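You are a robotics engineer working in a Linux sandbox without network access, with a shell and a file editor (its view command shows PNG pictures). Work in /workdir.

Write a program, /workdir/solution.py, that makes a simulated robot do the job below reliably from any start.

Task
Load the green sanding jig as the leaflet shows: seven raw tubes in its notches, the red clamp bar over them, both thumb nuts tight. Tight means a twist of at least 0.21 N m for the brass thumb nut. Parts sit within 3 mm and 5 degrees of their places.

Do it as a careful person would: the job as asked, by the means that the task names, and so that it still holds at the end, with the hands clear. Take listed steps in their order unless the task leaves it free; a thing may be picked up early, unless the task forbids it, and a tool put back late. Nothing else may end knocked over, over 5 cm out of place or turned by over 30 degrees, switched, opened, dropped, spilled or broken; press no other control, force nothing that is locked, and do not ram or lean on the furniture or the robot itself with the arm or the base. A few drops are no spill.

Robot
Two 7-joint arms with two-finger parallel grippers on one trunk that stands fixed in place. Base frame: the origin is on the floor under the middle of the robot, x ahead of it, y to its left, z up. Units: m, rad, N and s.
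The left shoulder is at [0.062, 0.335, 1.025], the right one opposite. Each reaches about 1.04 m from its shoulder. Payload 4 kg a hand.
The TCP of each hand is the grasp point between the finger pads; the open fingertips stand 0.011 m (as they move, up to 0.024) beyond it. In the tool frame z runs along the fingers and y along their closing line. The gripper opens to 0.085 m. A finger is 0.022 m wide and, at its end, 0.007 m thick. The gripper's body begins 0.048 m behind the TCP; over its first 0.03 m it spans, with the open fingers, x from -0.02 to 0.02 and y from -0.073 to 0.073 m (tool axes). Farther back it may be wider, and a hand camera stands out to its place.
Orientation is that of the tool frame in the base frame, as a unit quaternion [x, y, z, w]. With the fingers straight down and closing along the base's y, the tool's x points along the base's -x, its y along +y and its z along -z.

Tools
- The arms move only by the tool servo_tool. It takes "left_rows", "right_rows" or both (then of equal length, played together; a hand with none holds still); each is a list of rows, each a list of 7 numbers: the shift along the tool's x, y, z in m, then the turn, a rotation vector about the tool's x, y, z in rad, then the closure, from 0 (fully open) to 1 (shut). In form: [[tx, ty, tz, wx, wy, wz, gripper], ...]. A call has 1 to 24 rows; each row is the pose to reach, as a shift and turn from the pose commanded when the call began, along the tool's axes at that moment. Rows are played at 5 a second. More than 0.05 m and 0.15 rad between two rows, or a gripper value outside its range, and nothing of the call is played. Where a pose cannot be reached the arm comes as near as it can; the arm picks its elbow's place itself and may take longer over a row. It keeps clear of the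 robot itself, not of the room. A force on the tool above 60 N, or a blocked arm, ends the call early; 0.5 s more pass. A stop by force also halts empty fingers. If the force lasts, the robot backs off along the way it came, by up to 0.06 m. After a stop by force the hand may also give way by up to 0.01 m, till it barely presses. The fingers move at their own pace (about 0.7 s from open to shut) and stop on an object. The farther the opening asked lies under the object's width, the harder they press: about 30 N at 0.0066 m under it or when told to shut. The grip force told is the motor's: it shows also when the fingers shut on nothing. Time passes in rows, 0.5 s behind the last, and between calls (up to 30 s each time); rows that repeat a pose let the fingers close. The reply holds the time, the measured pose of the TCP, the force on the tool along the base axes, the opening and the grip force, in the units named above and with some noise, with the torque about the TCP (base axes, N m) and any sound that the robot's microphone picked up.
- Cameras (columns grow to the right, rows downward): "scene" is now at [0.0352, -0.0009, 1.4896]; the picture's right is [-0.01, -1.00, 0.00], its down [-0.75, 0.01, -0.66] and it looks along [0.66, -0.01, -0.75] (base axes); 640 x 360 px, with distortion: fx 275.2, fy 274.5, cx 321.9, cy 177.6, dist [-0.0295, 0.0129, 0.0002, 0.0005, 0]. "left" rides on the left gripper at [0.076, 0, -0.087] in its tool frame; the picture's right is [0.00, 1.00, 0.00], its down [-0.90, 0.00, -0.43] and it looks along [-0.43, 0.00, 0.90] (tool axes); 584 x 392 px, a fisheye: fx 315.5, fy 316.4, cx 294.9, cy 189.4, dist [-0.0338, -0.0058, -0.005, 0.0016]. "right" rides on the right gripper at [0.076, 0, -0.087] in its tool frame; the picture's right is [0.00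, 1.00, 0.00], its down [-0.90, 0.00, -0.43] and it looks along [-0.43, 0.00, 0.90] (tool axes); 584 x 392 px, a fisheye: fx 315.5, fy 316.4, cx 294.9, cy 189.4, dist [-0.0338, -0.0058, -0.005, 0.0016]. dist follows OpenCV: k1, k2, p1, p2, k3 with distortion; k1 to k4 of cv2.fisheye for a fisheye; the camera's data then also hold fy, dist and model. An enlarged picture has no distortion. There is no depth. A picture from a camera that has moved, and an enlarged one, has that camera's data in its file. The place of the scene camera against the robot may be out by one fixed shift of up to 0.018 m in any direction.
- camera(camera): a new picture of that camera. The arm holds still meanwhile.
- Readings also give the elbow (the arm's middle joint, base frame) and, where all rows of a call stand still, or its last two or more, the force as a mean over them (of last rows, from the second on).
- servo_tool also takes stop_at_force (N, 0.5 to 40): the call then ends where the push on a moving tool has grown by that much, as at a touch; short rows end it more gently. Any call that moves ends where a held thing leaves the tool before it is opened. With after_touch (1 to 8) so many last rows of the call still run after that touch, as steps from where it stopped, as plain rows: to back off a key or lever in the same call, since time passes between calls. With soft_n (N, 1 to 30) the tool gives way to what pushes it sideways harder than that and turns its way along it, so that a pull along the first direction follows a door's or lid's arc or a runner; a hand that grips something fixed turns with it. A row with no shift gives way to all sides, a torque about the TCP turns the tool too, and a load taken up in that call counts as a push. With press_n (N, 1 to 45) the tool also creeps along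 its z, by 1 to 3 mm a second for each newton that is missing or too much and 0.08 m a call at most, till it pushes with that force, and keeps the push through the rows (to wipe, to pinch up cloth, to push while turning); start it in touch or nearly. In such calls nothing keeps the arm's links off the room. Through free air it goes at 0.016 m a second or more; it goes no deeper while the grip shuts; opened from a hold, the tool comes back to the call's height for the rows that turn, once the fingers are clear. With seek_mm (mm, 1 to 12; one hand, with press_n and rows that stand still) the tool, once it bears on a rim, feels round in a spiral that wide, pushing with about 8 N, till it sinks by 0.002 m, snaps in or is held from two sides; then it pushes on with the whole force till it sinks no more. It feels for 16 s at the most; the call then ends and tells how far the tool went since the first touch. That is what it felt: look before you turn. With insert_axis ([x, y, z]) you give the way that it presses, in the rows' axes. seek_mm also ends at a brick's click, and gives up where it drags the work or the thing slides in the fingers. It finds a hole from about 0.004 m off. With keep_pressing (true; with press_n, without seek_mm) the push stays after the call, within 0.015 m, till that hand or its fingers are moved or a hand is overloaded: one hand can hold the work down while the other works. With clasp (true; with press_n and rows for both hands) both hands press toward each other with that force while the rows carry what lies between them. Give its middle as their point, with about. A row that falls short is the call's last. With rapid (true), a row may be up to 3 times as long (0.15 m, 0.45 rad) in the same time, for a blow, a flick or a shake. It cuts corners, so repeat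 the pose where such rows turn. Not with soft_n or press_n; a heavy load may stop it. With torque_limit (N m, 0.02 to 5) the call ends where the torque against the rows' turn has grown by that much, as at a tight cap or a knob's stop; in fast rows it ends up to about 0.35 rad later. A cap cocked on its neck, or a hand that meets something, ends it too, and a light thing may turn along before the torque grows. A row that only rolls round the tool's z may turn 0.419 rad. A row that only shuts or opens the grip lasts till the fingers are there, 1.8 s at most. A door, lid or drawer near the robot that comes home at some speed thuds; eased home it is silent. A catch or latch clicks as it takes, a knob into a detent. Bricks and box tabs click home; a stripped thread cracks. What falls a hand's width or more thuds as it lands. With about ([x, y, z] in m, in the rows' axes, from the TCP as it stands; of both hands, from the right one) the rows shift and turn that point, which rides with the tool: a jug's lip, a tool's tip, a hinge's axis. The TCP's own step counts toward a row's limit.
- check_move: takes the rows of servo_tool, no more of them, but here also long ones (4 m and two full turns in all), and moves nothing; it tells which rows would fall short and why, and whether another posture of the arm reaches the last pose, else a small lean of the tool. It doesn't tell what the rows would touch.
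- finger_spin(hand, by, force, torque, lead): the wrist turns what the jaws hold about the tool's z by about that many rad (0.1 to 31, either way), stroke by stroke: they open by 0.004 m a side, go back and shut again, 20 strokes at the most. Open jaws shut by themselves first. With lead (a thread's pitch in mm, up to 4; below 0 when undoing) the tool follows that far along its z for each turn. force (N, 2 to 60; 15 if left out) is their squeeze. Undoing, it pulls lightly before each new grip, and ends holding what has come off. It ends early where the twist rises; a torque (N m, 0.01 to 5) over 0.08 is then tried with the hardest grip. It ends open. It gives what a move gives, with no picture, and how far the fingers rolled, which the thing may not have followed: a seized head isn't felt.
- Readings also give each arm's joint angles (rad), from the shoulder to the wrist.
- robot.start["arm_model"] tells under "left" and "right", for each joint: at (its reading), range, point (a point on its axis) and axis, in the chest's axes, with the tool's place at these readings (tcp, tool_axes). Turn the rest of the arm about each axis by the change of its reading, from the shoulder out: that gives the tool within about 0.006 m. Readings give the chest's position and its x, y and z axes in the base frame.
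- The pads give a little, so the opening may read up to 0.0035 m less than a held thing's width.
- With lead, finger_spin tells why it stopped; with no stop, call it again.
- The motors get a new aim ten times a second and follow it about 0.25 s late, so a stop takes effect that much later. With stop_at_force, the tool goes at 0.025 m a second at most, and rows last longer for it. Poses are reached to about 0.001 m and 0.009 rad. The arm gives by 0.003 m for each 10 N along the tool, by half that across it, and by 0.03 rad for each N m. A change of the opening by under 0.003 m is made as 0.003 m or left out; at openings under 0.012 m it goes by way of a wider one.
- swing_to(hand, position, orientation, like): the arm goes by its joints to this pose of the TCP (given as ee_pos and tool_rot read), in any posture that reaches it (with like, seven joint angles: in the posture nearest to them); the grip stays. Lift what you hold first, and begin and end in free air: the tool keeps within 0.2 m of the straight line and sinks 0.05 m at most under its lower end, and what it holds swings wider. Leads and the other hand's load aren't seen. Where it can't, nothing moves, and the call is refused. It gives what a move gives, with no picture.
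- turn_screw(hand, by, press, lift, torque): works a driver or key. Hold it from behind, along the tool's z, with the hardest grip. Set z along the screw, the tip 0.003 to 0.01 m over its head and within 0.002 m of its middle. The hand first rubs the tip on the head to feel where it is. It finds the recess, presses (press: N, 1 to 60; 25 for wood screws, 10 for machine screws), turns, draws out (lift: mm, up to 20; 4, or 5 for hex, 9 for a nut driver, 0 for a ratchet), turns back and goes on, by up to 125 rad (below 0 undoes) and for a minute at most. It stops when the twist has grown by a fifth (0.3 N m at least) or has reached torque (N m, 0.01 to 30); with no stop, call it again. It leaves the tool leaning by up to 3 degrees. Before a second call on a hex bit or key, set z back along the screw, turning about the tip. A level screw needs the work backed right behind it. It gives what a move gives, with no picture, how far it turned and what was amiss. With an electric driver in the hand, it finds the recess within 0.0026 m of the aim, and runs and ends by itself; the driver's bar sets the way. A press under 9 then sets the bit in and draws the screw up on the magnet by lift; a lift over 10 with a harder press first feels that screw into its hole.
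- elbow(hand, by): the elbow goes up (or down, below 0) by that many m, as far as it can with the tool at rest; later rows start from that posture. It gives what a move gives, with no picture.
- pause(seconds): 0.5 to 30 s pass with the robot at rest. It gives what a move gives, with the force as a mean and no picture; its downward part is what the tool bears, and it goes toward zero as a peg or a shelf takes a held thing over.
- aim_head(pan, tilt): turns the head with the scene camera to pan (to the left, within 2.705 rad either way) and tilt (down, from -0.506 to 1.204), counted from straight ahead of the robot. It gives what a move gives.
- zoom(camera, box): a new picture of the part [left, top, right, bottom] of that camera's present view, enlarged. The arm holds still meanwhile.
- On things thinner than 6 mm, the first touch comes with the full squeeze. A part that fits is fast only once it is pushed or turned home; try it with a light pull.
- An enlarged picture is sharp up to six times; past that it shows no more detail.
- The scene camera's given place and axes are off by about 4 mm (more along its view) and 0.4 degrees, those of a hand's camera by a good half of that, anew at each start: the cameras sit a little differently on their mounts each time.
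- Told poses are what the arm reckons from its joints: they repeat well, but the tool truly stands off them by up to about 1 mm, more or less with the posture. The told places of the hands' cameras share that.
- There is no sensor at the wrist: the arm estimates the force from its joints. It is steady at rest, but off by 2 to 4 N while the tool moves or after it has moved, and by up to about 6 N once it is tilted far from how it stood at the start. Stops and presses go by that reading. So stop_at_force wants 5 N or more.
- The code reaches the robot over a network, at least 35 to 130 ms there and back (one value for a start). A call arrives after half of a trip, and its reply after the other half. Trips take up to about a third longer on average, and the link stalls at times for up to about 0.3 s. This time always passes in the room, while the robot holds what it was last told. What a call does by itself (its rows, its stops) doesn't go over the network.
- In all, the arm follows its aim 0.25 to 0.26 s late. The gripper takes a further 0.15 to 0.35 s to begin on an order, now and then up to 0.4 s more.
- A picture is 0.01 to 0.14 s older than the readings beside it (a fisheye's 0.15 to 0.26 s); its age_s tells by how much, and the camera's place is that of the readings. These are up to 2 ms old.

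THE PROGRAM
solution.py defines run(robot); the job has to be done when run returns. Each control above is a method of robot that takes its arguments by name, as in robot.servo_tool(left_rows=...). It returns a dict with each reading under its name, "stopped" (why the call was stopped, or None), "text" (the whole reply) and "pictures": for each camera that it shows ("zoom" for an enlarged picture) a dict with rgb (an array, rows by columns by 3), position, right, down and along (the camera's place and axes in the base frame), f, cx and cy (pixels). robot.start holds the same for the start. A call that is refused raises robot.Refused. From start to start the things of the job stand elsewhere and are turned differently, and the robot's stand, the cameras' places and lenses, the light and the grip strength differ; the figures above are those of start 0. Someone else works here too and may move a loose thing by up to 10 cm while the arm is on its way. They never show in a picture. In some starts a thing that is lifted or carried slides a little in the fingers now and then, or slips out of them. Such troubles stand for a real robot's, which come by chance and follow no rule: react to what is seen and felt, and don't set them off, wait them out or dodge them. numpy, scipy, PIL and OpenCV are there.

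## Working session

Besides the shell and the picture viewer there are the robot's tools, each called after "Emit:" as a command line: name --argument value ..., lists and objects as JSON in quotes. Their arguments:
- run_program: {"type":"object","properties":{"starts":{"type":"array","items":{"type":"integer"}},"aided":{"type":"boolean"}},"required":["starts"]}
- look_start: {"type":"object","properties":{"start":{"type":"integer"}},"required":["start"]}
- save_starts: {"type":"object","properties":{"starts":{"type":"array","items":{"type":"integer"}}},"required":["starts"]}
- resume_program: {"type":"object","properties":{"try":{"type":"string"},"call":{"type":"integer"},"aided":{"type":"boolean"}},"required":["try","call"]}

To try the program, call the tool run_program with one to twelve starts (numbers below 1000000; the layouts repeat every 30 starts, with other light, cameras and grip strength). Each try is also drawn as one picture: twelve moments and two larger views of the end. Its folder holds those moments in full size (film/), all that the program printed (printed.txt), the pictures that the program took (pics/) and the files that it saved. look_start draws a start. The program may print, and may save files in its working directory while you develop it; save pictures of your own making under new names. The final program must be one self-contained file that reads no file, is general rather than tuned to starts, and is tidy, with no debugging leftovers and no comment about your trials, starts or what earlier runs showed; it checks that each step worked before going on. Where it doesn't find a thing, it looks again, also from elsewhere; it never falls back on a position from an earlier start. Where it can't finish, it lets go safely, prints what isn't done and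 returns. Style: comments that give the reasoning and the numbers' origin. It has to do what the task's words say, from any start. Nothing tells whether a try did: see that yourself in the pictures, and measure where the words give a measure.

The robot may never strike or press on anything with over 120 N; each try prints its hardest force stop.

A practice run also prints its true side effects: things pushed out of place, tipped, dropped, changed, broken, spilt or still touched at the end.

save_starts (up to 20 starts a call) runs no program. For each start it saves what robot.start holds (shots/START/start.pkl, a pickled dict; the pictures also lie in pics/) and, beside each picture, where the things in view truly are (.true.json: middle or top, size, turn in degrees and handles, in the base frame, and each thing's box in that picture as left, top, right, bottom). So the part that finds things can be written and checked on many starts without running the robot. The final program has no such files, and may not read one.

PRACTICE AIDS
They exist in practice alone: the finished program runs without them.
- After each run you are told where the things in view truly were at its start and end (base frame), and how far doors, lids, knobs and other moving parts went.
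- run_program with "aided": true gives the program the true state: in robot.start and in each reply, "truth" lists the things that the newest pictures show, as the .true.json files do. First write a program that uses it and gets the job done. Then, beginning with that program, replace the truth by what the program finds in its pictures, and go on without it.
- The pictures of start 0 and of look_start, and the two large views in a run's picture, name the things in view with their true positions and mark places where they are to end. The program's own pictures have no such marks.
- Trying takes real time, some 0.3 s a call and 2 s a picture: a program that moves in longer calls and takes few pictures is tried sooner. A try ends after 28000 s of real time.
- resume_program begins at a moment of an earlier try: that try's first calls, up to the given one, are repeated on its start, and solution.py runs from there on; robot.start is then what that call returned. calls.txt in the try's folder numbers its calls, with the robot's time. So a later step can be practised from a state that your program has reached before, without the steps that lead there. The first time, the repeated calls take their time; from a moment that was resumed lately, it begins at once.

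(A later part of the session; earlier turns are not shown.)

```bash
cd /workdir; cat > solution.py <<'EOF'
import numpy as np, pickle
from scipy.spatial.transform import Rotation as Rot

def down(yaw=0.0):
    return (Rot.from_euler('z', yaw) * Rot.from_quat([0,1,0,0]))

class Arm:
    def __init__(s, robot, name):
        s.r, s.n = robot, name
        s.p = np.array(robot.start[name+'_ee_pos']); s.R = Rot.from_quat(robot.start[name+'_tool_rot']); s.g=0
    def go(s, p, R=None, g=None, **kw):
        R = s.R if R is None else R
        g = s.g if g is None else g
        d = s.R.inv().apply(np.array(p)-s.p); w = (s.R.inv()*R).as_rotvec()
        n = int(max(np.linalg.norm(d)/0.04, np.linalg.norm(w)/0.14, 0))+1
        rows = [list(d*(i+1)/n)+list(w*(i+1)/n)+[g] for i in range(n)]
        out = s.r.servo_tool(**{s.n+'_rows': rows}, **kw)
        s.p, s.R, s.g = np.array(p), R, g
        print(out['text'])
        return out

def run(robot):
    L, R = Arm(robot,'left'), Arm(robot,'right')
    L.go([0.40,0.33,1.05]); R.go([0.40,-0.35,1.05])
    o = robot.aim_head(pan=0.0, tilt=0.7)
    print(o['text'], o.keys(), o['pictures'].keys())
    o = robot.camera(camera='scene')
    print(o['text'])
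    o = robot.zoom(camera='scene', box=[255,105,385,200])
    print(o['text'], {k:v for k,v in o['pictures']['zoom'].items() if k!='rgb'}, o['pictures']['zoom']['rgb'].shape)
    o = robot.zoom(camera='scene', box=[210,170,430,290])
    R.go([0.62,0.0,0.98], down(0)*Rot.from_euler('y', -0.7))
    o = robot.camera(camera='right')
    o = robot.zoom(camera='right', box=[140,100,440,300])
    R.go([0.68,0.0,0.90], down(0))
    o = robot.camera(camera='right')
    R.go([0.60,0.0,0.86], down(0))
    o = robot.camera(camera='right')
    o = robot.zoom(camera='right', box=[140,100,440,300])
EOF
```

```text
(no output)
```

Emit:
run_program --starts '[2]' --aided true

```text
start 2: the program ran to its end; ended at 12 s after 14 calls; force stops 0; side effects: none; picture: runs/004_start2/film.png
truly, at the start (base frame, m): raw tube middle [0.618, -0.334, 0.762], turned 0.0 degrees; raw tube middle [0.618, -0.303, 0.762], turned 0.0 degrees; raw tube middle [0.618, -0.272, 0.762], turned 0.0 degrees; raw tube middle [0.618, -0.241, 0.762], turned 0.0 degrees; raw tube middle [0.618, -0.21, 0.762], turned 0.0 degrees; raw tube middle [0.618, -0.179, 0.762], turned 0.0 degrees; raw tube middle [0.618, -0.148, 0.762], turned 0.0 degrees; red clamp bar middle [0.674, 0.223, 0.746], turned -7.0 degrees; brass thumb nut middle [0.804, 0.304, 0.748], turned 6.0 degrees; brass thumb nut middle [0.712, 0.298, 0.748], turned 115.0 degrees; long wooden cradle middle [0.618, -0.241, 0.751], turned 0.0 degrees; leaflet middle [0.919, 0.028, 0.885], turned -90.0 degrees
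truly, at the end (base frame, m): raw tube middle [0.618, -0.334, 0.762], turned 0.0 degrees; raw tube middle [0.618, -0.303, 0.762], turned 0.0 degrees; raw tube middle [0.618, -0.272, 0.762], turned 0.0 degrees; raw tube middle [0.618, -0.241, 0.762], turned 0.0 degrees; raw tube middle [0.618, -0.21, 0.762], turned 0.0 degrees; raw tube middle [0.618, -0.179, 0.762], turned 0.0 degrees; raw tube middle [0.618, -0.148, 0.762], turned 0.0 degrees; red clamp bar middle [0.674, 0.223, 0.746], turned -7.0 degrees; brass thumb nut middle [0.804, 0.304, 0.748], turned 6.0 degrees; brass thumb nut middle [0.712, 0.298, 0.748], turned 115.0 degrees; long wooden cradle middle [0.618, -0.241, 0.751], turned 0.0 degrees; leaflet middle [0.919, 0.028, 0.885], turned -90.0 degrees
 'f': 1025.5, 'cx': 327.3, 'cy': 273.9, 'age_s': 0.039} (358, 640, 3)
clock: 7.2
left_ee_pos: [0.3994, 0.3295, 1.0499]
left_tool_rot: [-0.001, 1.0, 0.0, 0.001]
left_force: [-1.9, 1.3, -0.9]
left_moment: [-0.04, -0.34, -0.11]
left_finger_gap: 0.0853
left_grasp_force: 0.1
left_joint angles: [-0.66, 0.138, -0.745, 1.738, 0.098, 1.3, 3.033]
left_elbow: [0.098, 0.368, 1.442]
right_ee_pos: [0.6202, -0.0002, 0.9803]
right_tool_rot: [0.002, 0.94, -0.002, 0.342]
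right_force: [-3.7, -3.3, 1.4]
right_moment: [0.43, -0.45, 0.42]
right_finger_gap: 0.0853
right_grasp_force: 0.1
right_joint angles: [0.291, 0.686, -0.756, 1.546, 1.304, 0.97, 1.555]
right_elbow: [0.3139, -0.261, 1.3531]
right joints allow a turn about the tool's z of: [6.283, -1.396]
chest position: [-0.0, -0.0001, 1.0247]
chest axes: [[1.0, 0.0001, 0.0], [-0.0001, 1.0, 0.0001], [0.0, -0.0001, 1.0]]
head pan, tilt: [-0.002, 0.698]
clock: 9.4
left_ee_pos: [0.3995, 0.3296, 1.0499]
left_tool_rot: [-0.001, 1.0, 0.0, 0.001]
left_force: [-1.3, 1.3, -1.3]
left_moment: [-0.07, -0.18, -0.08]
left_finger_gap: 0.0853
left_grasp_force: 0.1
left_joint angles: [-0.66, 0.138, -0.745, 1.738, 0.098, 1.3, 3.033]
left_elbow: [0.098, 0.368, 1.442]
right_ee_pos: [0.6797, 0.0002, 0.9001]
right_tool_rot: [0.002, 1.0, 0.001, 0.001]
right_force: [-1.6, -0.3, 1.0]
right_moment: [0.14, -0.12, 0.04]
right_finger_gap: 0.0853
right_grasp_force: 0.0
right_joint angles: [0.382, 1.246, -0.939, 0.316, 0.88, 1.698, 2.501]
right_elbow: [0.4319, -0.189, 1.1641]
right joints allow a turn about the tool's z of: [5.585, -0.524]
chest position: [-0.0, 0.0, 1.0247]
chest axes: [[1.0, 0.0, 0.0], [0.0, 1.0, 0.0], [0.0, 0.0, 1.0]]
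head pan, tilt: [-0.002, 0.698]
clock: 11.5
left_ee_pos: [0.3995, 0.3296, 1.0498]
left_tool_rot: [-0.001, 1.0, 0.0, 0.001]
left_force: [-1.3, 1.1, -1.2]
left_moment: [-0.05, -0.18, -0.1]
left_finger_gap: 0.0853
left_grasp_force: 0.1
left_joint angles: [-0.66, 0.138, -0.745, 1.738, 0.098, 1.3, 3.033]
left_elbow: [0.098, 0.368, 1.442]
right_ee_pos: [0.5999, 0.0003, 0.8593]
right_tool_rot: [0.002, 1.0, 0.001, 0.002]
right_force: [-1.5, -2.2, 0.3]
right_moment: [0.43, -0.36, -0.08]
right_finger_gap: 0.0853
right_grasp_force: 0.0
right_joint angles: [0.213, 1.107, -0.96, 0.972, 0.84, 1.395, 2.168]
right_elbow: [0.427, -0.2591, 1.2179]
right joints allow a turn about the tool's z of: [5.934, -0.873]
chest position: [-0.0, 0.0, 1.0247]
chest axes: [[1.0, 0.0, 0.0], [0.0, 1.0, 0.0], [0.0, 0.0, 1.0]]
head pan, tilt: [-0.002, 0.698]
```

```bash
cd /workdir; ls -R runs/004_start2; cat runs/004_start2/calls.txt; grep -v -E "^(left_|right_|chest|head)" runs/004_start2/printed.txt; python3 -c "
import json,pickle
for i in range(20,30):
    th={}
    for c in ['scene','left','right']:
        for t in json.load(open(f'shots/{i}/pics/000_{c}.true.json'))['things']:
            th[(t['name'],tuple(t.get('centre',t.get('top',[]))))]=t
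    print('---',i)
    tubes=[t for k,t in th.items() if k[0]=='raw tube']
    print('  tubes',len(tubes),[(t['centre'],t['yaw'],t['tilt']) for t in tubes])
    for k,t in th.items():
        if k[0]!='raw tube': print('  ',k[0],k[1],t['yaw'],t['size'] if i<2 or 'jig' in k[0] else '')
"
```

```text
runs/004_start2:
calls.txt
film
film.png
pics
printed.txt
solution.py

runs/004_start2/film:
00_0s.png
01_0s.png
02_4s.png
03_4s.png
04_4s.png
05_4s.png
06_9s.png
07_9s.png
08_9s.png
09_9s.png
10_12s.png
11_12s.png

runs/004_start2/pics:
000_left.json
000_left.png
000_right.json
000_right.png
000_scene.json
000_scene.png
004_scene.json
004_scene.png
005_zoom.json
005_zoom.png
006_zoom.json
006_zoom.png
008_right.json
008_right.png
009_zoom.json
009_zoom.png
012_right.json
012_right.png
014_right.json
014_right.png
015_zoom.json
015_zoom.png
1 1.8 s servo_tool
2 3.1 s servo_tool
3 4.3 s aim_head
4 4.3 s camera
5 4.4 s zoom
6 4.5 s zoom
7 7.2 s servo_tool
8 7.3 s camera
9 7.3 s zoom
10 9.4 s servo_tool
11 9.4 s camera
12 11.5 s servo_tool
13 11.5 s camera
14 11.6 s zoom
clock: 1.8
left joints allow a turn about the tool's z of: [0.0, -6.109]
clock: 3.1
right joints allow a turn about the tool's z of: [6.109, -1.047]
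clock: 4.3
taken
3.75 times; it has an f, cx and cy of its own {'position': array([ 4.3800e-02, -1.0000e-04,  1.5037e+00]), 'right': array([-0.0011, -1.    ,  0.    ]), 'down': array([-6.429e-01,  7.000e-04, -7.659e-01]), 'along': array([ 0.7659, -0.0008, -0.6429]), 'f': 1025.5, 'cx': 327.3, 'cy': 273.9, 'age_s': 0.039} (358, 640, 3)
clock: 7.2
right joints allow a turn about the tool's z of: [6.283, -1.396]
clock: 9.4
right joints allow a turn about the tool's z of: [5.585, -0.524]
clock: 11.5
right joints allow a turn about the tool's z of: [5.934, -0.873]
--- 20
  tubes 7 [([0.716, -0.29, 0.762], -1.0, 0), ([0.716, -0.259, 0.762], -1.0, 0), ([0.717, -0.228, 0.762], -1.0, 0), ([0.718, -0.197, 0.762], -1.0, 0), ([0.718, -0.166, 0.762], -1.0, 0), ([0.74, 0.081, 0.756], 52.0, 0), ([0.72, -0.104, 0.762], -1.0, 0)]
   red clamp bar (0.715, 0.278, 0.746) 0.0 
   brass thumb nut (0.793, 0.371, 0.748) 87.0 
   brass thumb nut (0.658, 0.361, 0.748) -107.0 
--- 21
  tubes 7 [([0.685, -0.373, 0.762], 0.0, 0), ([0.685, -0.342, 0.762], 0.0, 0), ([0.685, -0.311, 0.762], 0.0, 0), ([0.685, -0.28, 0.762], 0.0, 0), ([0.617, 0.005, 0.757], 85.0, 0), ([0.685, -0.218, 0.762], 0.0, 0), ([0.715, -0.019, 0.756], 79.0, 0)]
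   red clamp bar (0.675, 0.158, 0.746) -2.0 
   brass thumb nut (0.571, 0.249, 0.748) -78.0 
   brass thumb nut (0.699, 0.219, 0.748) -117.0 
   long wooden cradle (0.685, -0.28, 0.751) 0.0 
--- 22
  tubes 7 [([0.699, -0.284, 0.762], -4.0, 0), ([0.701, -0.253, 0.762], -4.0, 0), ([0.704, -0.222, 0.762], -4.0, 0), ([0.706, -0.191, 0.762], -4.0, 0), ([0.708, -0.16, 0.762], -4.0, 0), ([0.71, -0.129, 0.762], -4.0, 0), ([0.713, -0.098, 0.762], -4.0, 0)]
   red clamp bar (0.688, 0.237, 0.746) -173.0 
   brass thumb nut (0.59, 0.314, 0.748) -150.0 
   brass thumb nut (0.831, 0.344, 0.748) -107.0 
   long wooden cradle (0.706, -0.191, 0.751) -4.0 
--- 23
  tubes 7 [([0.672, -0.375, 0.762], -1.0, 0), ([0.672, -0.344, 0.762], -1.0, 0), ([0.673, -0.313, 0.762], -1.0, 0), ([0.674, -0.282, 0.762], -1.0, 0), ([0.674, -0.251, 0.762], -1.0, 0), ([0.77, -0.017, 0.756], -91.0, 0), ([0.635, 0.069, 0.757], 120.0, 0)]
   red clamp bar (0.637, 0.172, 0.746) -4.0 
   brass thumb nut (0.662, 0.263, 0.748) 133.0 
   brass thumb nut (0.837, 0.239, 0.748) -22.0 
   long wooden cradle (0.674, -0.282, 0.751) -1.0 
--- 24
  tubes 7 [([0.662, -0.438, 0.762], -2.0, 0), ([0.663, -0.407, 0.762], -2.0, 0), ([0.664, -0.376, 0.762], -2.0, 0), ([0.666, -0.345, 0.762], -2.0, 0), ([0.667, -0.314, 0.762], -2.0, 0), ([0.668, -0.283, 0.762], -2.0, 0), ([0.682, -0.221, 0.746], 2.0, 158)]
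   red clamp bar (0.647, 0.094, 0.746) 1.0 
   brass thumb nut (0.728, 0.222, 0.748) 67.0 
   brass thumb nut (0.833, 0.17, 0.748) -2.0 
   long wooden cradle (0.666, -0.345, 0.751) -2.0 
--- 25
  tubes 7 [([0.666, -0.371, 0.762], 0.0, 0), ([0.666, -0.34, 0.762], 0.0, 0), ([0.666, -0.309, 0.762], 0.0, 0), ([0.666, -0.278, 0.762], 0.0, 0), ([0.666, -0.247, 0.762], 0.0, 0), ([0.665, -0.216, 0.762], 0.0, 0), ([0.727, 0.056, 0.757], -71.0, 0)]
   red clamp bar (0.694, 0.153, 0.746) -5.0 
   brass thumb nut (0.62, 0.271, 0.748) 71.0 
   brass thumb nut (0.753, 0.218, 0.748) -95.0 
   long wooden cradle (0.666, -0.278, 0.751) 0.0 
--- 26
  tubes 7 [([0.708, -0.231, 0.762], -4.0, 0), ([0.711, -0.2, 0.762], -4.0, 0), ([0.713, -0.169, 0.762], -4.0, 0), ([0.715, -0.138, 0.762], -4.0, 0), ([0.718, -0.107, 0.762], -4.0, 0), ([0.643, 0.242, 0.756], -56.0, 0), ([0.722, -0.045, 0.762], -4.0, 0)]
   red clamp bar (0.721, 0.341, 0.746) -2.0 
   brass thumb nut (0.78, 0.404, 0.748) -61.0 
   brass thumb nut (0.663, 0.422, 0.748) -29.0 
   long wooden cradle (0.715, -0.138, 0.751) -4.0 
--- 27
  tubes 7 [([0.685, -0.323, 0.762], 0.0, 0), ([0.738, -0.359, 0.746], -1.0, 0), ([0.685, -0.261, 0.762], 0.0, 0), ([0.685, -0.23, 0.762], 0.0, 0), ([0.685, -0.199, 0.762], 0.0, 0), ([0.685, -0.168, 0.762], 0.0, 0), ([0.685, -0.137, 0.762], 0.0, 0)]
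   red clamp bar (0.662, 0.331, 0.746) 8.0 
   brass thumb nut (0.76, 0.223, 0.748) 35.0 
   brass thumb nut (0.574, 0.221, 0.748) -84.0 
   long wooden cradle (0.685, -0.23, 0.751) 0.0 
--- 28
  tubes 7 [([0.67, -0.279, 0.762], 4.0, 0), ([0.667, -0.248, 0.762], 4.0, 0), ([0.665, -0.217, 0.762], 4.0, 0), ([0.663, -0.186, 0.762], 4.0, 0), ([0.656, 0.108, 0.756], -62.0, 0), ([0.658, -0.124, 0.762], 4.0, 0), ([0.655, -0.093, 0.762], 4.0, 0)]
   red clamp bar (0.675, 0.277, 0.746) 0.0 
   brass thumb nut (0.771, 0.348, 0.748) 44.0 
   brass thumb nut (0.589, 0.336, 0.748) 32.0 
   long wooden cradle (0.663, -0.186, 0.751) 4.0 
--- 29
  tubes 7 [([0.671, -0.228, 0.762], 1.0, 0), ([0.647, -0.019, 0.746], 1.0, 158), ([0.67, -0.166, 0.762], 1.0, 0), ([0.669, -0.135, 0.762], 1.0, 0), ([0.669, -0.104, 0.762], 1.0, 0), ([0.668, -0.073, 0.762], 1.0, 0), ([0.627, 0.182, 0.759], -102.0, 1)]
   red clamp bar (0.675, 0.308, 0.746) -2.0 
   brass thumb nut (0.644, 0.401, 0.748) -141.0 
   brass thumb nut (0.731, 0.422, 0.748) 173.0 
   long wooden cradle (0.669, -0.135, 0.751) 1.0 
```

View /workdir/runs/004_start2/film.png

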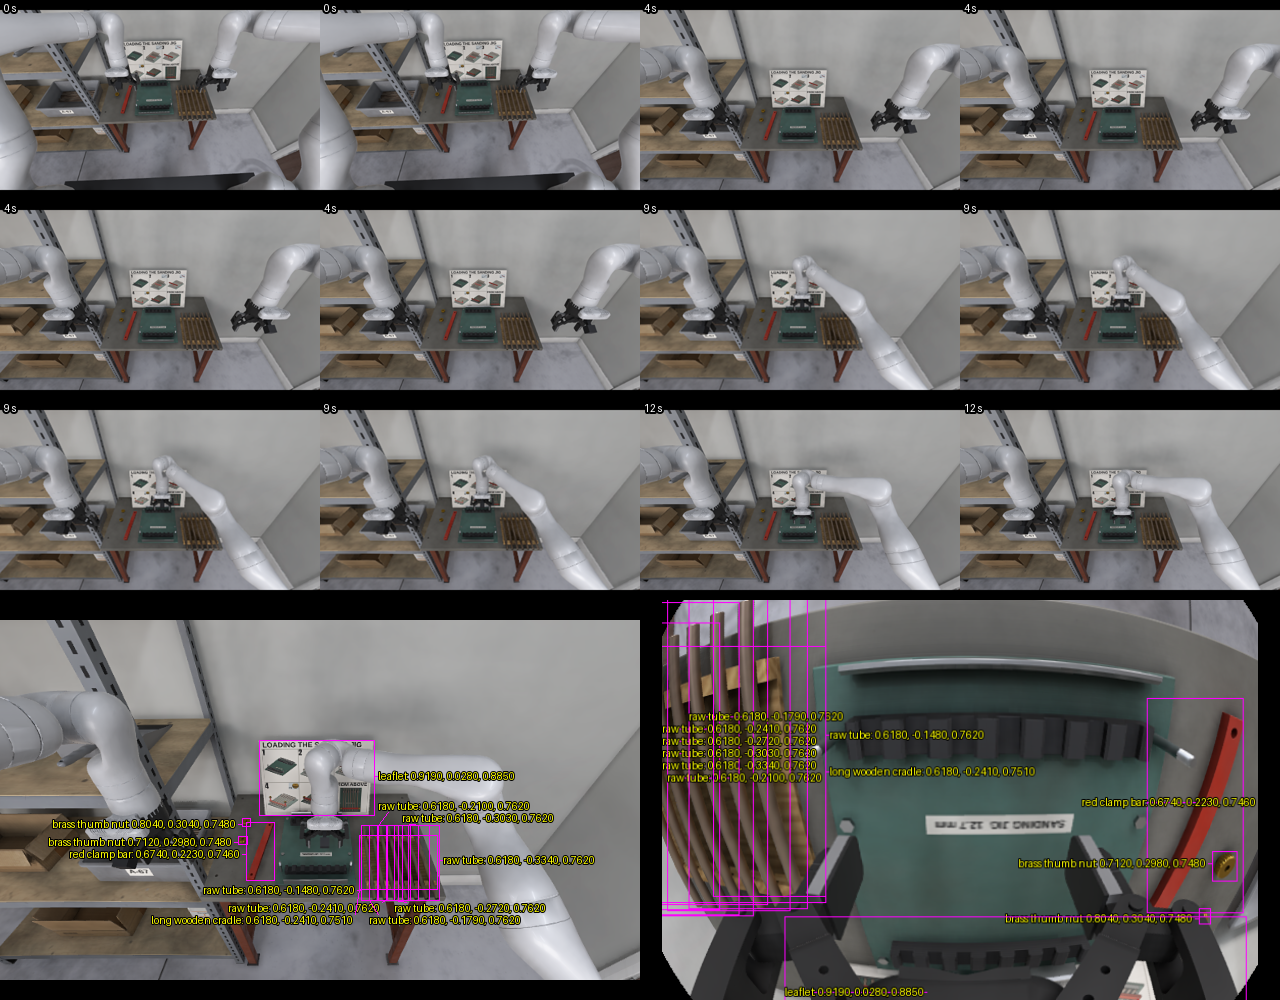

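View /workdir/runs/004_start2/pics/005_zoom.png

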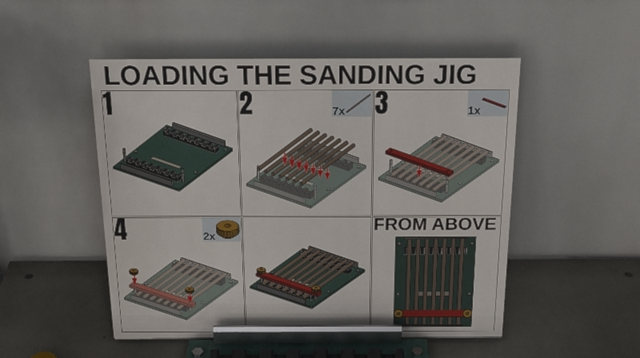

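View /workdir/runs/004_start2/pics/006_zoom.png

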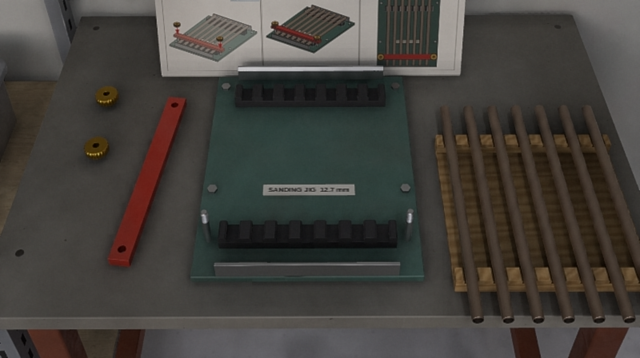

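View /workdir/runs/004_start2/pics/008_right.png

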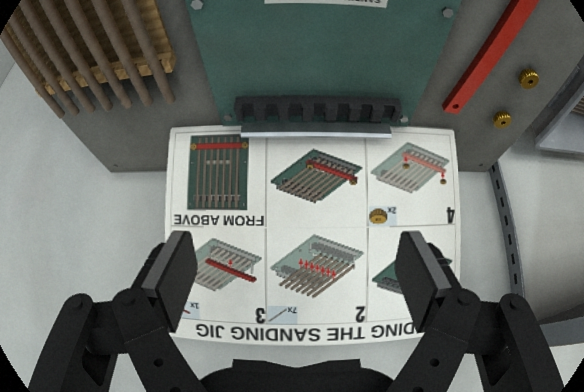

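View /workdir/runs/004_start2/pics/012_right.png

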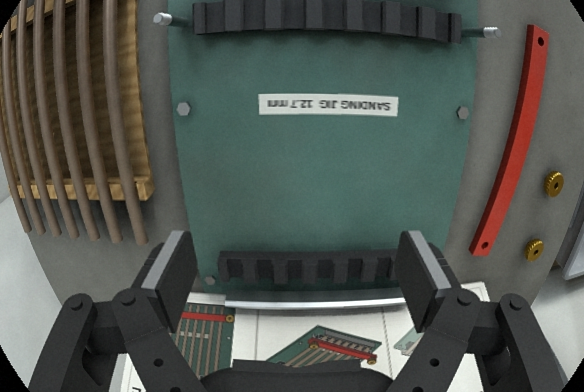

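View /workdir/runs/004_start2/pics/015_zoom.png

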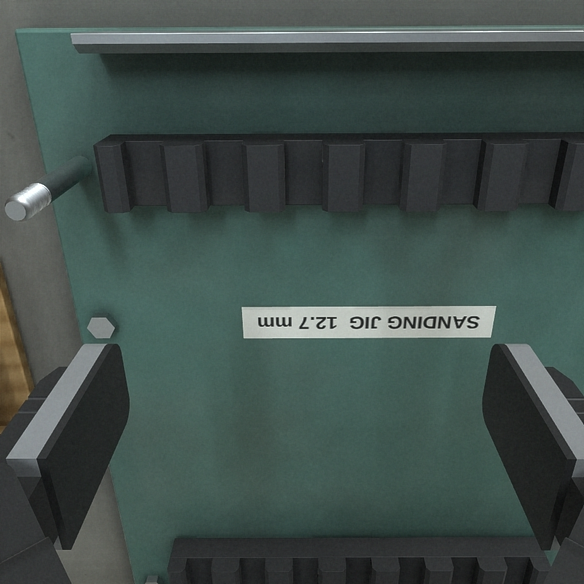

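```bash
cd /workdir; cat runs/004_start2/pics/015_zoom.json; echo; cat runs/004_start2/pics/014_right.json; echo; cat runs/004_start2/pics/009_zoom.json; echo
python3 -c "
import pickle
for i in range(30):
    s=pickle.load(open(f'shots/{i}/start.pkl','rb'))
    p=s['pictures']
    print(i, s['left_ee_pos'], s['right_ee_pos'], s['left_joint angles'][6], s['right_joint angles'][6], s['chest position'], p['scene']['f'], p['scene']['rgb'].shape[:2], p['left']['f'], p['right']['f'], p['left']['model'],p['left']['rgb'].shape[:2])
"
cat > solution.py <<'EOF'
import numpy as np, pickle
from scipy.spatial.transform import Rotation as Rot

def down(yaw=0.0, tilt=0.0, roll=0.0):
    return Rot.from_euler('x', roll)*Rot.from_euler('y', -tilt)*Rot.from_euler('z', yaw) * Rot.from_quat([0,1,0,0])

class Arm:
    def __init__(s, robot, name):
        s.r, s.n = robot, name
        s.p = np.array(robot.start[name+'_ee_pos']); s.R = Rot.from_quat(robot.start[name+'_tool_rot']); s.g=0
    def go(s, p, R=None, g=None, **kw):
        R = s.R if R is None else R
        g = s.g if g is None else g
        d = s.R.inv().apply(np.array(p)-s.p); w = (s.R.inv()*R).as_rotvec()
        n = int(max(np.linalg.norm(d)/0.04, np.linalg.norm(w)/0.14, 0))+1
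        rows = [list(d*(i+1)/n)+list(w*(i+1)/n)+[g] for i in range(n)]
        if len(rows)<23: rows += rows[-1:]*2
        out = s.r.servo_tool(**{s.n+'_rows': rows}, **kw)
        s.p, s.R, s.g = np.array(p), R, g
        print(p, out['stopped'], out[s.n+'_ee_pos'], out[s.n+'_joint angles'], out[s.n+'_elbow'], out[s.n+'_finger_gap'], out['text'].split('clock')[0])
        return out

def run(robot):
    L, R = Arm(robot,'left'), Arm(robot,'right')
    print(robot.start['truth'])
    L.go([0.33,0.30,1.05]); R.go([0.50,-0.2,1.0], down(-1.57))
    R.go([0.55,-0.1,0.95], down(-3.1416,0.44))
    print(robot.check_move(right_rows=[[0.3,0,0.2,0,0,0,0]]))
    def shot(*boxes):
        o=robot.camera(camera='right')
        for b in boxes: robot.zoom(camera='right', box=b)
    R.go([0.62,0.02,0.95]); shot([145,10,445,230])
    R.go([0.52,-0.07,0.85]); shot([215,60,375,220])
    R.go([0.52,0.11,0.85]); shot([215,60,375,220])
    R.go([0.74,-0.05,0.85]); shot([215,20,375,180])
    R.go([0.68,0.08,0.85], down(-3.1416,0.6)); shot([215,20,375,180])
    R.go([0.56,-0.15,0.9], down(-2.3,0.0)); 
    R.go([0.56,-0.15,0.86], down(-1.5708,0.0,0.0)); 
    R.go([0.56,-0.15,0.86], down(0,0.0,0.0)); 
    R.go([0.47,-0.05,0.84], down(0,0.7,0.0)); shot([215,60,375,220])
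    R.go([0.55,-0.15,0.88], down(0.6,0.0,0.0)); 
    R.go([0.55,-0.15,0.84], down(0.6,0.0,0.7)); shot([215,60,375,220])
    R.go([0.55,-0.15,0.95], down(0.0,0.0,0.0), g=0.75); shot([215,180,375,340])
    R.go([0.55,-0.15,0.95], down(0.0,0.0,0.0), g=1); shot([215,180,375,340])
EOF
```

```text
{"position": [0.525, 0.0007, 0.947], "right": [0.0042, 1.0, 0.0028], "down": [0.9008, -0.005, 0.4342], "along": [0.4342, 0.0007, -0.9008], "f": 532.0, "cx": 303.3, "cy": 269.5, "age_s": 0.202}
{"position": [0.525, 0.0007, 0.9469], "right": [0.0041, 1.0, 0.0027], "down": [0.9008, -0.0049, 0.4342], "along": [0.4342, 0.0007, -0.9008], "f": 315.5, "cx": 294.9, "cy": 189.4, "fy": 316.4, "dist": [-0.0338, -0.0058, -0.005, 0.0016], "model": "fisheye", "age_s": 0.218}
{"position": [0.5074, 0.0008, 0.9987], "right": [0.0028, 1.0, 0.0004], "down": [0.4133, -0.0016, 0.9106], "along": [0.9106, -0.0024, -0.4133], "f": 532.0, "cx": 303.3, "cy": 269.5, "age_s": 0.215}
0 [0.3734, 0.0484, 1.0319] [0.4585, -0.2924, 1.0373] 2.272 2.381 [0.0001, 0.0001, 1.0248] 275.2 (360, 640) 315.5 315.5 fisheye (392, 584)
1 [0.4336, 0.153, 1.0837] [0.4987, -0.2157, 1.0398] 2.506 2.443 [0.0001, -0.0001, 1.0248] 303.5 (360, 640) 315.5 315.5 fisheye (392, 584)
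2 [0.5199, 0.1595, 1.0039] [0.4826, -0.2499, 1.0137] 2.491 2.435 [-0.0, 0.0, 1.0247] 273.6 (360, 640) 315.5 315.5 fisheye (392, 584)
3 [0.4514, 0.0878, 1.0422] [0.4106, -0.2063, 1.0984] 2.471 2.435 [0.0001, 0.0001, 1.025] 302.1 (360, 640) 315.5 315.5 fisheye (392, 584)
4 [0.4341, 0.1524, 1.1095] [0.4116, -0.2038, 1.1105] 2.587 2.531 [0.0001, -0.0, 1.0249] 227.6 (360, 640) 315.5 315.5 fisheye (392, 584)
5 [0.5378, 0.0763, 1.0472] [0.4723, -0.2683, 1.0082] 2.478 2.424 [-0.0001, -0.0, 1.0247] 305.7 (360, 640) 315.5 315.5 fisheye (392, 584)
6 [0.451, 0.0896, 1.0962] [0.465, -0.2812, 1.0632] 2.473 2.45 [-0.0001, 0.0002, 1.0245] 296.0 (360, 640) 315.5 315.5 fisheye (392, 584)
7 [0.5389, 0.0681, 1.0899] [0.4692, -0.2753, 1.0078] 2.532 2.423 [-0.0001, 0.0001, 1.0249] 229.5 (360, 640) 315.5 315.5 fisheye (392, 584)
8 [0.4285, 0.1691, 1.0685] [0.4969, -0.2206, 1.0555] 2.583 2.461 [-0.0001, -0.0001, 1.0249] 244.6 (360, 640) 315.5 315.5 fisheye (392, 584)
9 [0.5212, 0.1528, 1.0135] [0.4708, -0.2726, 1.0137] 2.505 2.36 [0.0002, -0.0002, 1.0249] 278.3 (360, 640) 315.5 315.5 fisheye (392, 584)
10 [0.531, 0.116, 1.0132] [0.4913, -0.2327, 1.0149] 2.466 2.459 [0.0, 0.0002, 1.0248] 234.0 (360, 640) 315.5 315.5 fisheye (392, 584)
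11 [0.5074, 0.1959, 1.0086] [0.4384, -0.1382, 1.0985] 2.552 2.522 [-0.0002, 0.0001, 1.0248] 290.4 (360, 640) 315.5 315.5 fisheye (392, 584)
12 [0.4234, 0.1788, 1.1084] [0.4411, -0.1303, 1.098] 2.656 2.501 [-0.0, -0.0, 1.0247] 268.6 (360, 640) 315.5 315.5 fisheye (392, 584)
13 [0.4424, 0.1234, 1.0571] [0.4974, -0.2192, 1.0269] 2.501 2.443 [-0.0002, 0.0, 1.0246] 227.0 (360, 640) 315.5 315.5 fisheye (392, 584)
14 [0.53, 0.1203, 1.0016] [0.4773, -0.2602, 1.0415] 2.496 2.452 [-0.0001, -0.0, 1.0247] 222.9 (360, 640) 315.5 315.5 fisheye (392, 584)
15 [0.5322, 0.1104, 1.02] [0.4883, -0.3112, 1.0521] 2.477 2.604 [0.0002, 0.0001, 1.0249] 300.7 (360, 640) 315.5 315.5 fisheye (392, 584)
16 [0.445, 0.1152, 1.1041] [0.4666, -0.2778, 1.0348] 2.524 2.375 [0.0001, 0.0, 1.0247] 282.9 (360, 640) 315.5 315.5 fisheye (392, 584)
17 [0.4295, 0.1648, 1.1077] [0.464, -0.2845, 1.0511] 2.553 2.414 [-0.0, -0.0002, 1.0247] 271.1 (360, 640) 315.5 315.5 fisheye (392, 584)
18 [0.5127, 0.1773, 1.0387] [0.5242, -0.3443, 1.0093] 2.553 2.625 [0.0, 0.0, 1.0246] 266.5 (360, 640) 315.5 315.5 fisheye (392, 584)
19 [0.4965, 0.221, 1.0237] [0.4229, -0.1811, 1.1027] 2.693 2.539 [0.0, -0.0001, 1.0248] 227.5 (360, 640) 315.5 315.5 fisheye (392, 584)
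20 [0.5167, 0.1687, 1.0306] [0.412, -0.2039, 1.0809] 2.536 2.419 [0.0, 0.0, 1.0247] 291.9 (360, 640) 315.5 315.5 fisheye (392, 584)
21 [0.4359, 0.146, 1.0758] [0.4671, -0.278, 1.058] 2.475 2.463 [0.0002, -0.0, 1.0247] 250.5 (360, 640) 315.5 315.5 fisheye (392, 584)
22 [0.4302, 0.1644, 1.0753] [0.4859, -0.244, 1.044] 2.539 2.508 [0.0, 0.0, 1.0247] 231.8 (360, 640) 315.5 315.5 fisheye (392, 584)
23 [0.454, 0.0699, 1.0998] [0.4494, -0.3053, 1.0905] 2.491 2.473 [0.0, -0.0001, 1.0248] 226.8 (360, 640) 315.5 315.5 fisheye (392, 584)
24 [0.3744, 0.0352, 1.0409] [0.5052, -0.3712, 1.0123] 2.25 -2.684 [-0.0001, 0.0001, 1.0247] 254.3 (360, 640) 315.5 315.5 fisheye (392, 584)
25 [0.4324, 0.155, 1.0553] [0.5512, -0.3427, 1.0077] 2.466 -2.735 [0.0001, 0.0001, 1.0248] 288.6 (360, 640) 315.5 315.5 fisheye (392, 584)
26 [0.5108, 0.1855, 1.0105] [0.4884, -0.2378, 1.0581] 2.559 2.473 [0.0001, 0.0001, 1.0248] 235.5 (360, 640) 315.5 315.5 fisheye (392, 584)
27 [0.4341, 0.1511, 1.0805] [0.454, -0.2986, 1.0532] 2.595 2.419 [0.0, -0.0, 1.0247] 232.7 (360, 640) 315.5 315.5 fisheye (392, 584)
28 [0.5106, 0.1865, 1.05] [0.436, -0.145, 1.0847] 2.464 2.471 [0.0001, -0.0001, 1.0248] 230.0 (360, 640) 315.5 315.5 fisheye (392, 584)
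29 [0.4195, 0.1892, 1.1035] [0.4411, -0.1283, 1.065] 2.358 2.44 [-0.0002, 0.0001, 1.0248] 295.9 (360, 640) 315.5 315.5 fisheye (392, 584)
```

Emit:
run_program --starts '[2]' --aided true

```text
start 2: the program ran to its end; ended at 41 s after 35 calls; force stops 0; side effects: none; picture: runs/005_start2/film.png
truly, at the start (base frame, m): raw tube middle [0.618, -0.334, 0.762], turned 0.0 degrees; raw tube middle [0.618, -0.303, 0.762], turned 0.0 degrees; raw tube middle [0.618, -0.272, 0.762], turned 0.0 degrees; raw tube middle [0.618, -0.241, 0.762], turned 0.0 degrees; raw tube middle [0.618, -0.21, 0.762], turned 0.0 degrees; raw tube middle [0.618, -0.179, 0.762], turned 0.0 degrees; raw tube middle [0.618, -0.148, 0.762], turned 0.0 degrees; red clamp bar middle [0.674, 0.223, 0.746], turned -7.0 degrees; brass thumb nut middle [0.804, 0.304, 0.748], turned 6.0 degrees; brass thumb nut middle [0.712, 0.298, 0.748], turned 115.0 degrees; long wooden cradle middle [0.618, -0.241, 0.751], turned 0.0 degrees; leaflet middle [0.919, 0.028, 0.885], turned -90.0 degrees
truly, at the end (base frame, m): raw tube middle [0.618, -0.334, 0.762], turned 0.0 degrees; raw tube middle [0.618, -0.303, 0.762], turned 0.0 degrees; raw tube middle [0.618, -0.272, 0.762], turned 0.0 degrees; raw tube middle [0.618, -0.241, 0.762], turned 0.0 degrees; raw tube middle [0.618, -0.21, 0.762], turned 0.0 degrees; raw tube middle [0.618, -0.179, 0.762], turned 0.0 degrees; raw tube middle [0.618, -0.148, 0.762], turned 0.0 degrees; red clamp bar middle [0.674, 0.223, 0.746], turned -7.0 degrees; brass thumb nut middle [0.804, 0.304, 0.748], turned 6.0 degrees; brass thumb nut middle [0.712, 0.298, 0.748], turned 115.0 degrees; long wooden cradle middle [0.618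, -0.241, 0.751], turned 0.0 degrees; leaflet middle [0.919, 0.028, 0.885], turned -90.0 degrees
foot_top_z': [0.756, 0.768]}, {'name': 'red clamp bar', 'centre': [0.674, 0.223, 0.746], 'size': [0.254, 0.024, 0.012], 'yaw': -7.0, 'tilt': 0, 'foot_top_z': [0.74, 0.752]}, {'name': 'brass thumb nut', 'centre': [0.804, 0.304, 0.748], 'size': [0.029, 0.029, 0.016], 'yaw': 6.0, 'tilt': 0, 'foot_top_z': [0.74, 0.756]}, {'name': 'brass thumb nut', 'centre': [0.712, 0.298, 0.748], 'size': [0.029, 0.029, 0.016], 'yaw': 115.0, 'tilt': 0, 'foot_top_z': [0.74, 0.756]}, {'name': 'long wooden cradle', 'centre': [0.618, -0.241, 0.751], 'size': [0.208, 0.218, 0.022], 'yaw': 0.0, 'tilt': 0, 'foot_top_z': [0.74, 0.762]}, {'name': 'leaflet', 'centre': [0.919, 0.028, 0.885], 'size': [0.42, 0.136, 0.29], 'yaw': -90.0, 'tilt': 0, 'foot_top_z': [0.74, 1.03]}], 'pictures': {}}
[0.62, 0.02, 0.95] None [0.6204, 0.0198, 0.9506] [0.663, 0.679, -0.035, 1.29, 0.396, 0.864, -0.899] [0.2709, -0.1719, 1.3523] 0.0853 
[0.52, -0.07, 0.85] None [0.52, -0.0699, 0.8507] [0.775, 0.569, 0.15, 1.918, 0.557, 0.358, -1.155] [0.2261, -0.175, 1.3792] 0.0853 
[0.52, 0.11, 0.85] None [0.5198, 0.1097, 0.8494] [0.986, 0.791, 0.101, 1.435, 0.44, 0.696, -1.232] [0.23, -0.083, 1.3201] 0.0853 
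[0.74, -0.05, 0.85] None [0.7402, -0.0499, 0.8499] [0.436, 0.934, -0.077, 1.121, 0.391, 0.726, -0.716] [0.3688, -0.192, 1.2749] 0.0853 
[0.68, 0.08, 0.85] None [0.6804, 0.0802, 0.8507] [0.817, 0.937, 0.155, 1.201, 0.487, 0.609, -1.098] [0.297, -0.0859, 1.2728] 0.0853 
[0.56, -0.15, 0.9] None [0.56, -0.15, 0.9001] [0.072, 0.709, -0.487, 1.403, 0.349, 1.115, 0.229] [0.3311, -0.317, 1.346] 0.0853 
[0.56, -0.15, 0.86] None [0.5597, -0.1498, 0.8602] [-0.007, 0.798, -0.635, 1.454, 0.515, 1.058, 0.831] [0.3591, -0.3388, 1.3211] 0.0853 
[0.56, -0.15, 0.86] None [0.56, -0.1498, 0.8602] [-0.159, 0.937, -0.997, 1.443, 0.813, 1.204, 2.196] [0.3899, -0.391, 1.2782] 0.0853 
[0.47, -0.05, 0.84] None [0.4702, -0.0502, 0.8405] [0.44, 0.733, -0.682, 2.157, 1.768, 0.969, 0.684] [0.315, -0.2181, 1.3399] 0.0853 
[0.55, -0.15, 0.88] None [0.5496, -0.1498, 0.8802] [-0.243, 1.047, -1.293, 1.454, 1.009, 1.391, 2.653] [0.4079, -0.426, 1.24] 0.0853 
[0.55, -0.15, 0.84] None [0.5503, -0.1501, 0.8408] [-0.7, 1.431, -1.525, 1.663, 0.969, 0.967, 2.948] [0.3709, -0.6072, 1.089] 0.0853 
[0.55, -0.15, 0.95] None [0.55, -0.1497, 0.9502] [-0.216, 0.888, -1.216, 1.353, 0.827, 1.442, 2.183] [0.3731, -0.409, 1.2949] 0.0213 
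[0.55, -0.15, 0.95] None [0.55, -0.1497, 0.9502] [-0.216, 0.888, -1.216, 1.353, 0.827, 1.442, 2.183] [0.3731, -0.409, 1.2949] 0.0
```

```bash
cd /workdir; cat runs/005_start2/printed.txt | cut -c1-900 | head -12; ls runs/005_start2/pics/*.png; cat > mont.py <<'EOF'
import sys
from PIL import Image, ImageDraw
out=sys.argv[1]; n=int(sys.argv[2]); fs=sys.argv[3:]
ims=[Image.open(f).convert('RGB') for f in fs]
w=max(i.width for i in ims); h=max(i.height for i in ims)
W=Image.new('RGB',(w*n,h*((len(ims)+n-1)//n)))
for k,(i,f) in enumerate(zip(ims,fs)):
    ImageDraw.Draw(i).text((3,3),'/'.join(f.split('/')[-3:]).replace('/pics',''),fill=(255,255,0))
    W.paste(i,((k%n)*w,(k//n)*h))
W.save(out)
EOF
python3 mont.py tmp/m.png 3 runs/005_start2/pics/0*_zoom.png
```

```text
[{'name': 'raw tube', 'centre': [0.618, -0.334, 0.762], 'size': [0.3, 0.012, 0.012], 'yaw': 0.0, 'tilt': 0, 'foot_top_z': [0.756, 0.768]}, {'name': 'raw tube', 'centre': [0.618, -0.303, 0.762], 'size': [0.3, 0.012, 0.012], 'yaw': 0.0, 'tilt': 0, 'foot_top_z': [0.756, 0.768]}, {'name': 'raw tube', 'centre': [0.618, -0.272, 0.762], 'size': [0.3, 0.012, 0.012], 'yaw': 0.0, 'tilt': 0, 'foot_top_z': [0.756, 0.768]}, {'name': 'raw tube', 'centre': [0.618, -0.241, 0.762], 'size': [0.3, 0.012, 0.012], 'yaw': 0.0, 'tilt': 0, 'foot_top_z': [0.756, 0.768]}, {'name': 'raw tube', 'centre': [0.618, -0.21, 0.762], 'size': [0.3, 0.012, 0.012], 'yaw': 0.0, 'tilt': 0, 'foot_top_z': [0.756, 0.768]}, {'name': 'raw tube', 'centre': [0.618, -0.179, 0.762], 'size': [0.3, 0.012, 0.012], 'yaw': 0.0, 'tilt': 0, 'foot_top_z': [0.756, 0.768]}, {'name': 'raw tube', 'centre': [0.618, -0.148, 0.762], 'size': [0.3, 0.0
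[0.33, 0.3, 1.05] None [0.3301, 0.3001, 1.0502] [-0.072, -0.072, -0.162, 1.915, -0.012, 1.297, 3.053] [0.0279, 0.3332, 1.4441] 0.0853 
[0.5, -0.2, 1.0] None [0.4999, -0.2005, 0.9999] [-0.182, 0.492, -0.728, 1.496, 0.335, 1.278, 0.988] [0.2509, -0.372, 1.3978] 0.0853 
[0.55, -0.1, 0.95] None [0.55, -0.0998, 0.9504] [0.548, 0.412, -0.03, 1.77, 0.428, 0.627, -0.88] [0.2071, -0.2472, 1.41] 0.0853 
{'stopped': None, 'text': 'right hand would fall short: row 1 (row 1: joint 4 at its end (1 is at the shoulder); short by 0.033 m and 0.0 rad; no clear posture reaches the last pose from here; it does with the tool turned by [0.332, -0.367, 0.157] rad about the base axes)', 'right hand would fall short': 'row 1 (row 1: joint 4 at its end (1 is at the shoulder); short by 0.033 m and 0.0 rad; no clear posture reaches the last pose from here; it does with the tool turned by [0.332, -0.367, 0.157] rad about the base axes)', 'truth': [{'name': 'raw tube', 'centre': [0.618, -0.334, 0.762], 'size': [0.3, 0.012, 0.012], 'yaw': 0.0, 'tilt': 0, 'foot_top_z': [0.756, 0.768]}, {'name': 'raw tube', 'centre': [0.618, -0.303, 0.762], 'size': [0.3, 0.012, 0.012], 'yaw': 0.0, 'tilt': 0, 'foot_top_z': [0.756, 0.768]}, {'name': 'raw tube', 'centre': [0.618, -0.272, 0.762], 'size': [0.3, 0.012, 0.012], 'yaw
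[0.62, 0.02, 0.95] None [0.6204, 0.0198, 0.9506] [0.663, 0.679, -0.035, 1.29, 0.396, 0.864, -0.899] [0.2709, -0.1719, 1.3523] 0.0853 
[0.52, -0.07, 0.85] None [0.52, -0.0699, 0.8507] [0.775, 0.569, 0.15, 1.918, 0.557, 0.358, -1.155] [0.2261, -0.175, 1.3792] 0.0853 
[0.52, 0.11, 0.85] None [0.5198, 0.1097, 0.8494] [0.986, 0.791, 0.101, 1.435, 0.44, 0.696, -1.232] [0.23, -0.083, 1.3201] 0.0853 
[0.74, -0.05, 0.85] None [0.7402, -0.0499, 0.8499] [0.436, 0.934, -0.077, 1.121, 0.391, 0.726, -0.716] [0.3688, -0.192, 1.2749] 0.0853 
[0.68, 0.08, 0.85] None [0.6804, 0.0802, 0.8507] [0.817, 0.937, 0.155, 1.201, 0.487, 0.609, -1.098] [0.297, -0.0859, 1.2728] 0.0853 
[0.56, -0.15, 0.9] None [0.56, -0.15, 0.9001] [0.072, 0.709, -0.487, 1.403, 0.349, 1.115, 0.229] [0.3311, -0.317, 1.346] 0.0853 
[0.56, -0.15, 0.86] None [0.5597, -0.1498, 0.8602] [-0.007, 0.798, -0.635, 1.454, 0.515, 1.058, 0.831] [0.3591, -0.3388, 1.3211] 0.0853 
runs/005_start2/pics/000_left.png
runs/005_start2/pics/000_right.png
runs/005_start2/pics/000_scene.png
runs/005_start2/pics/008_right.png
runs/005_start2/pics/009_zoom.png
runs/005_start2/pics/011_right.png
runs/005_start2/pics/012_zoom.png
runs/005_start2/pics/014_right.png
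runs/005_start2/pics/015_zoom.png
runs/005_start2/pics/018_right.png
runs/005_start2/pics/019_zoom.png
runs/005_start2/pics/021_right.png
runs/005_start2/pics/022_zoom.png
runs/005_start2/pics/029_right.png
runs/005_start2/pics/030_zoom.png
runs/005_start2/pics/034_right.png
runs/005_start2/pics/035_zoom.png
runs/005_start2/pics/037_right.png
runs/005_start2/pics/038_zoom.png
runs/005_start2/pics/040_right.png
runs/005_start2/pics/041_zoom.png
```

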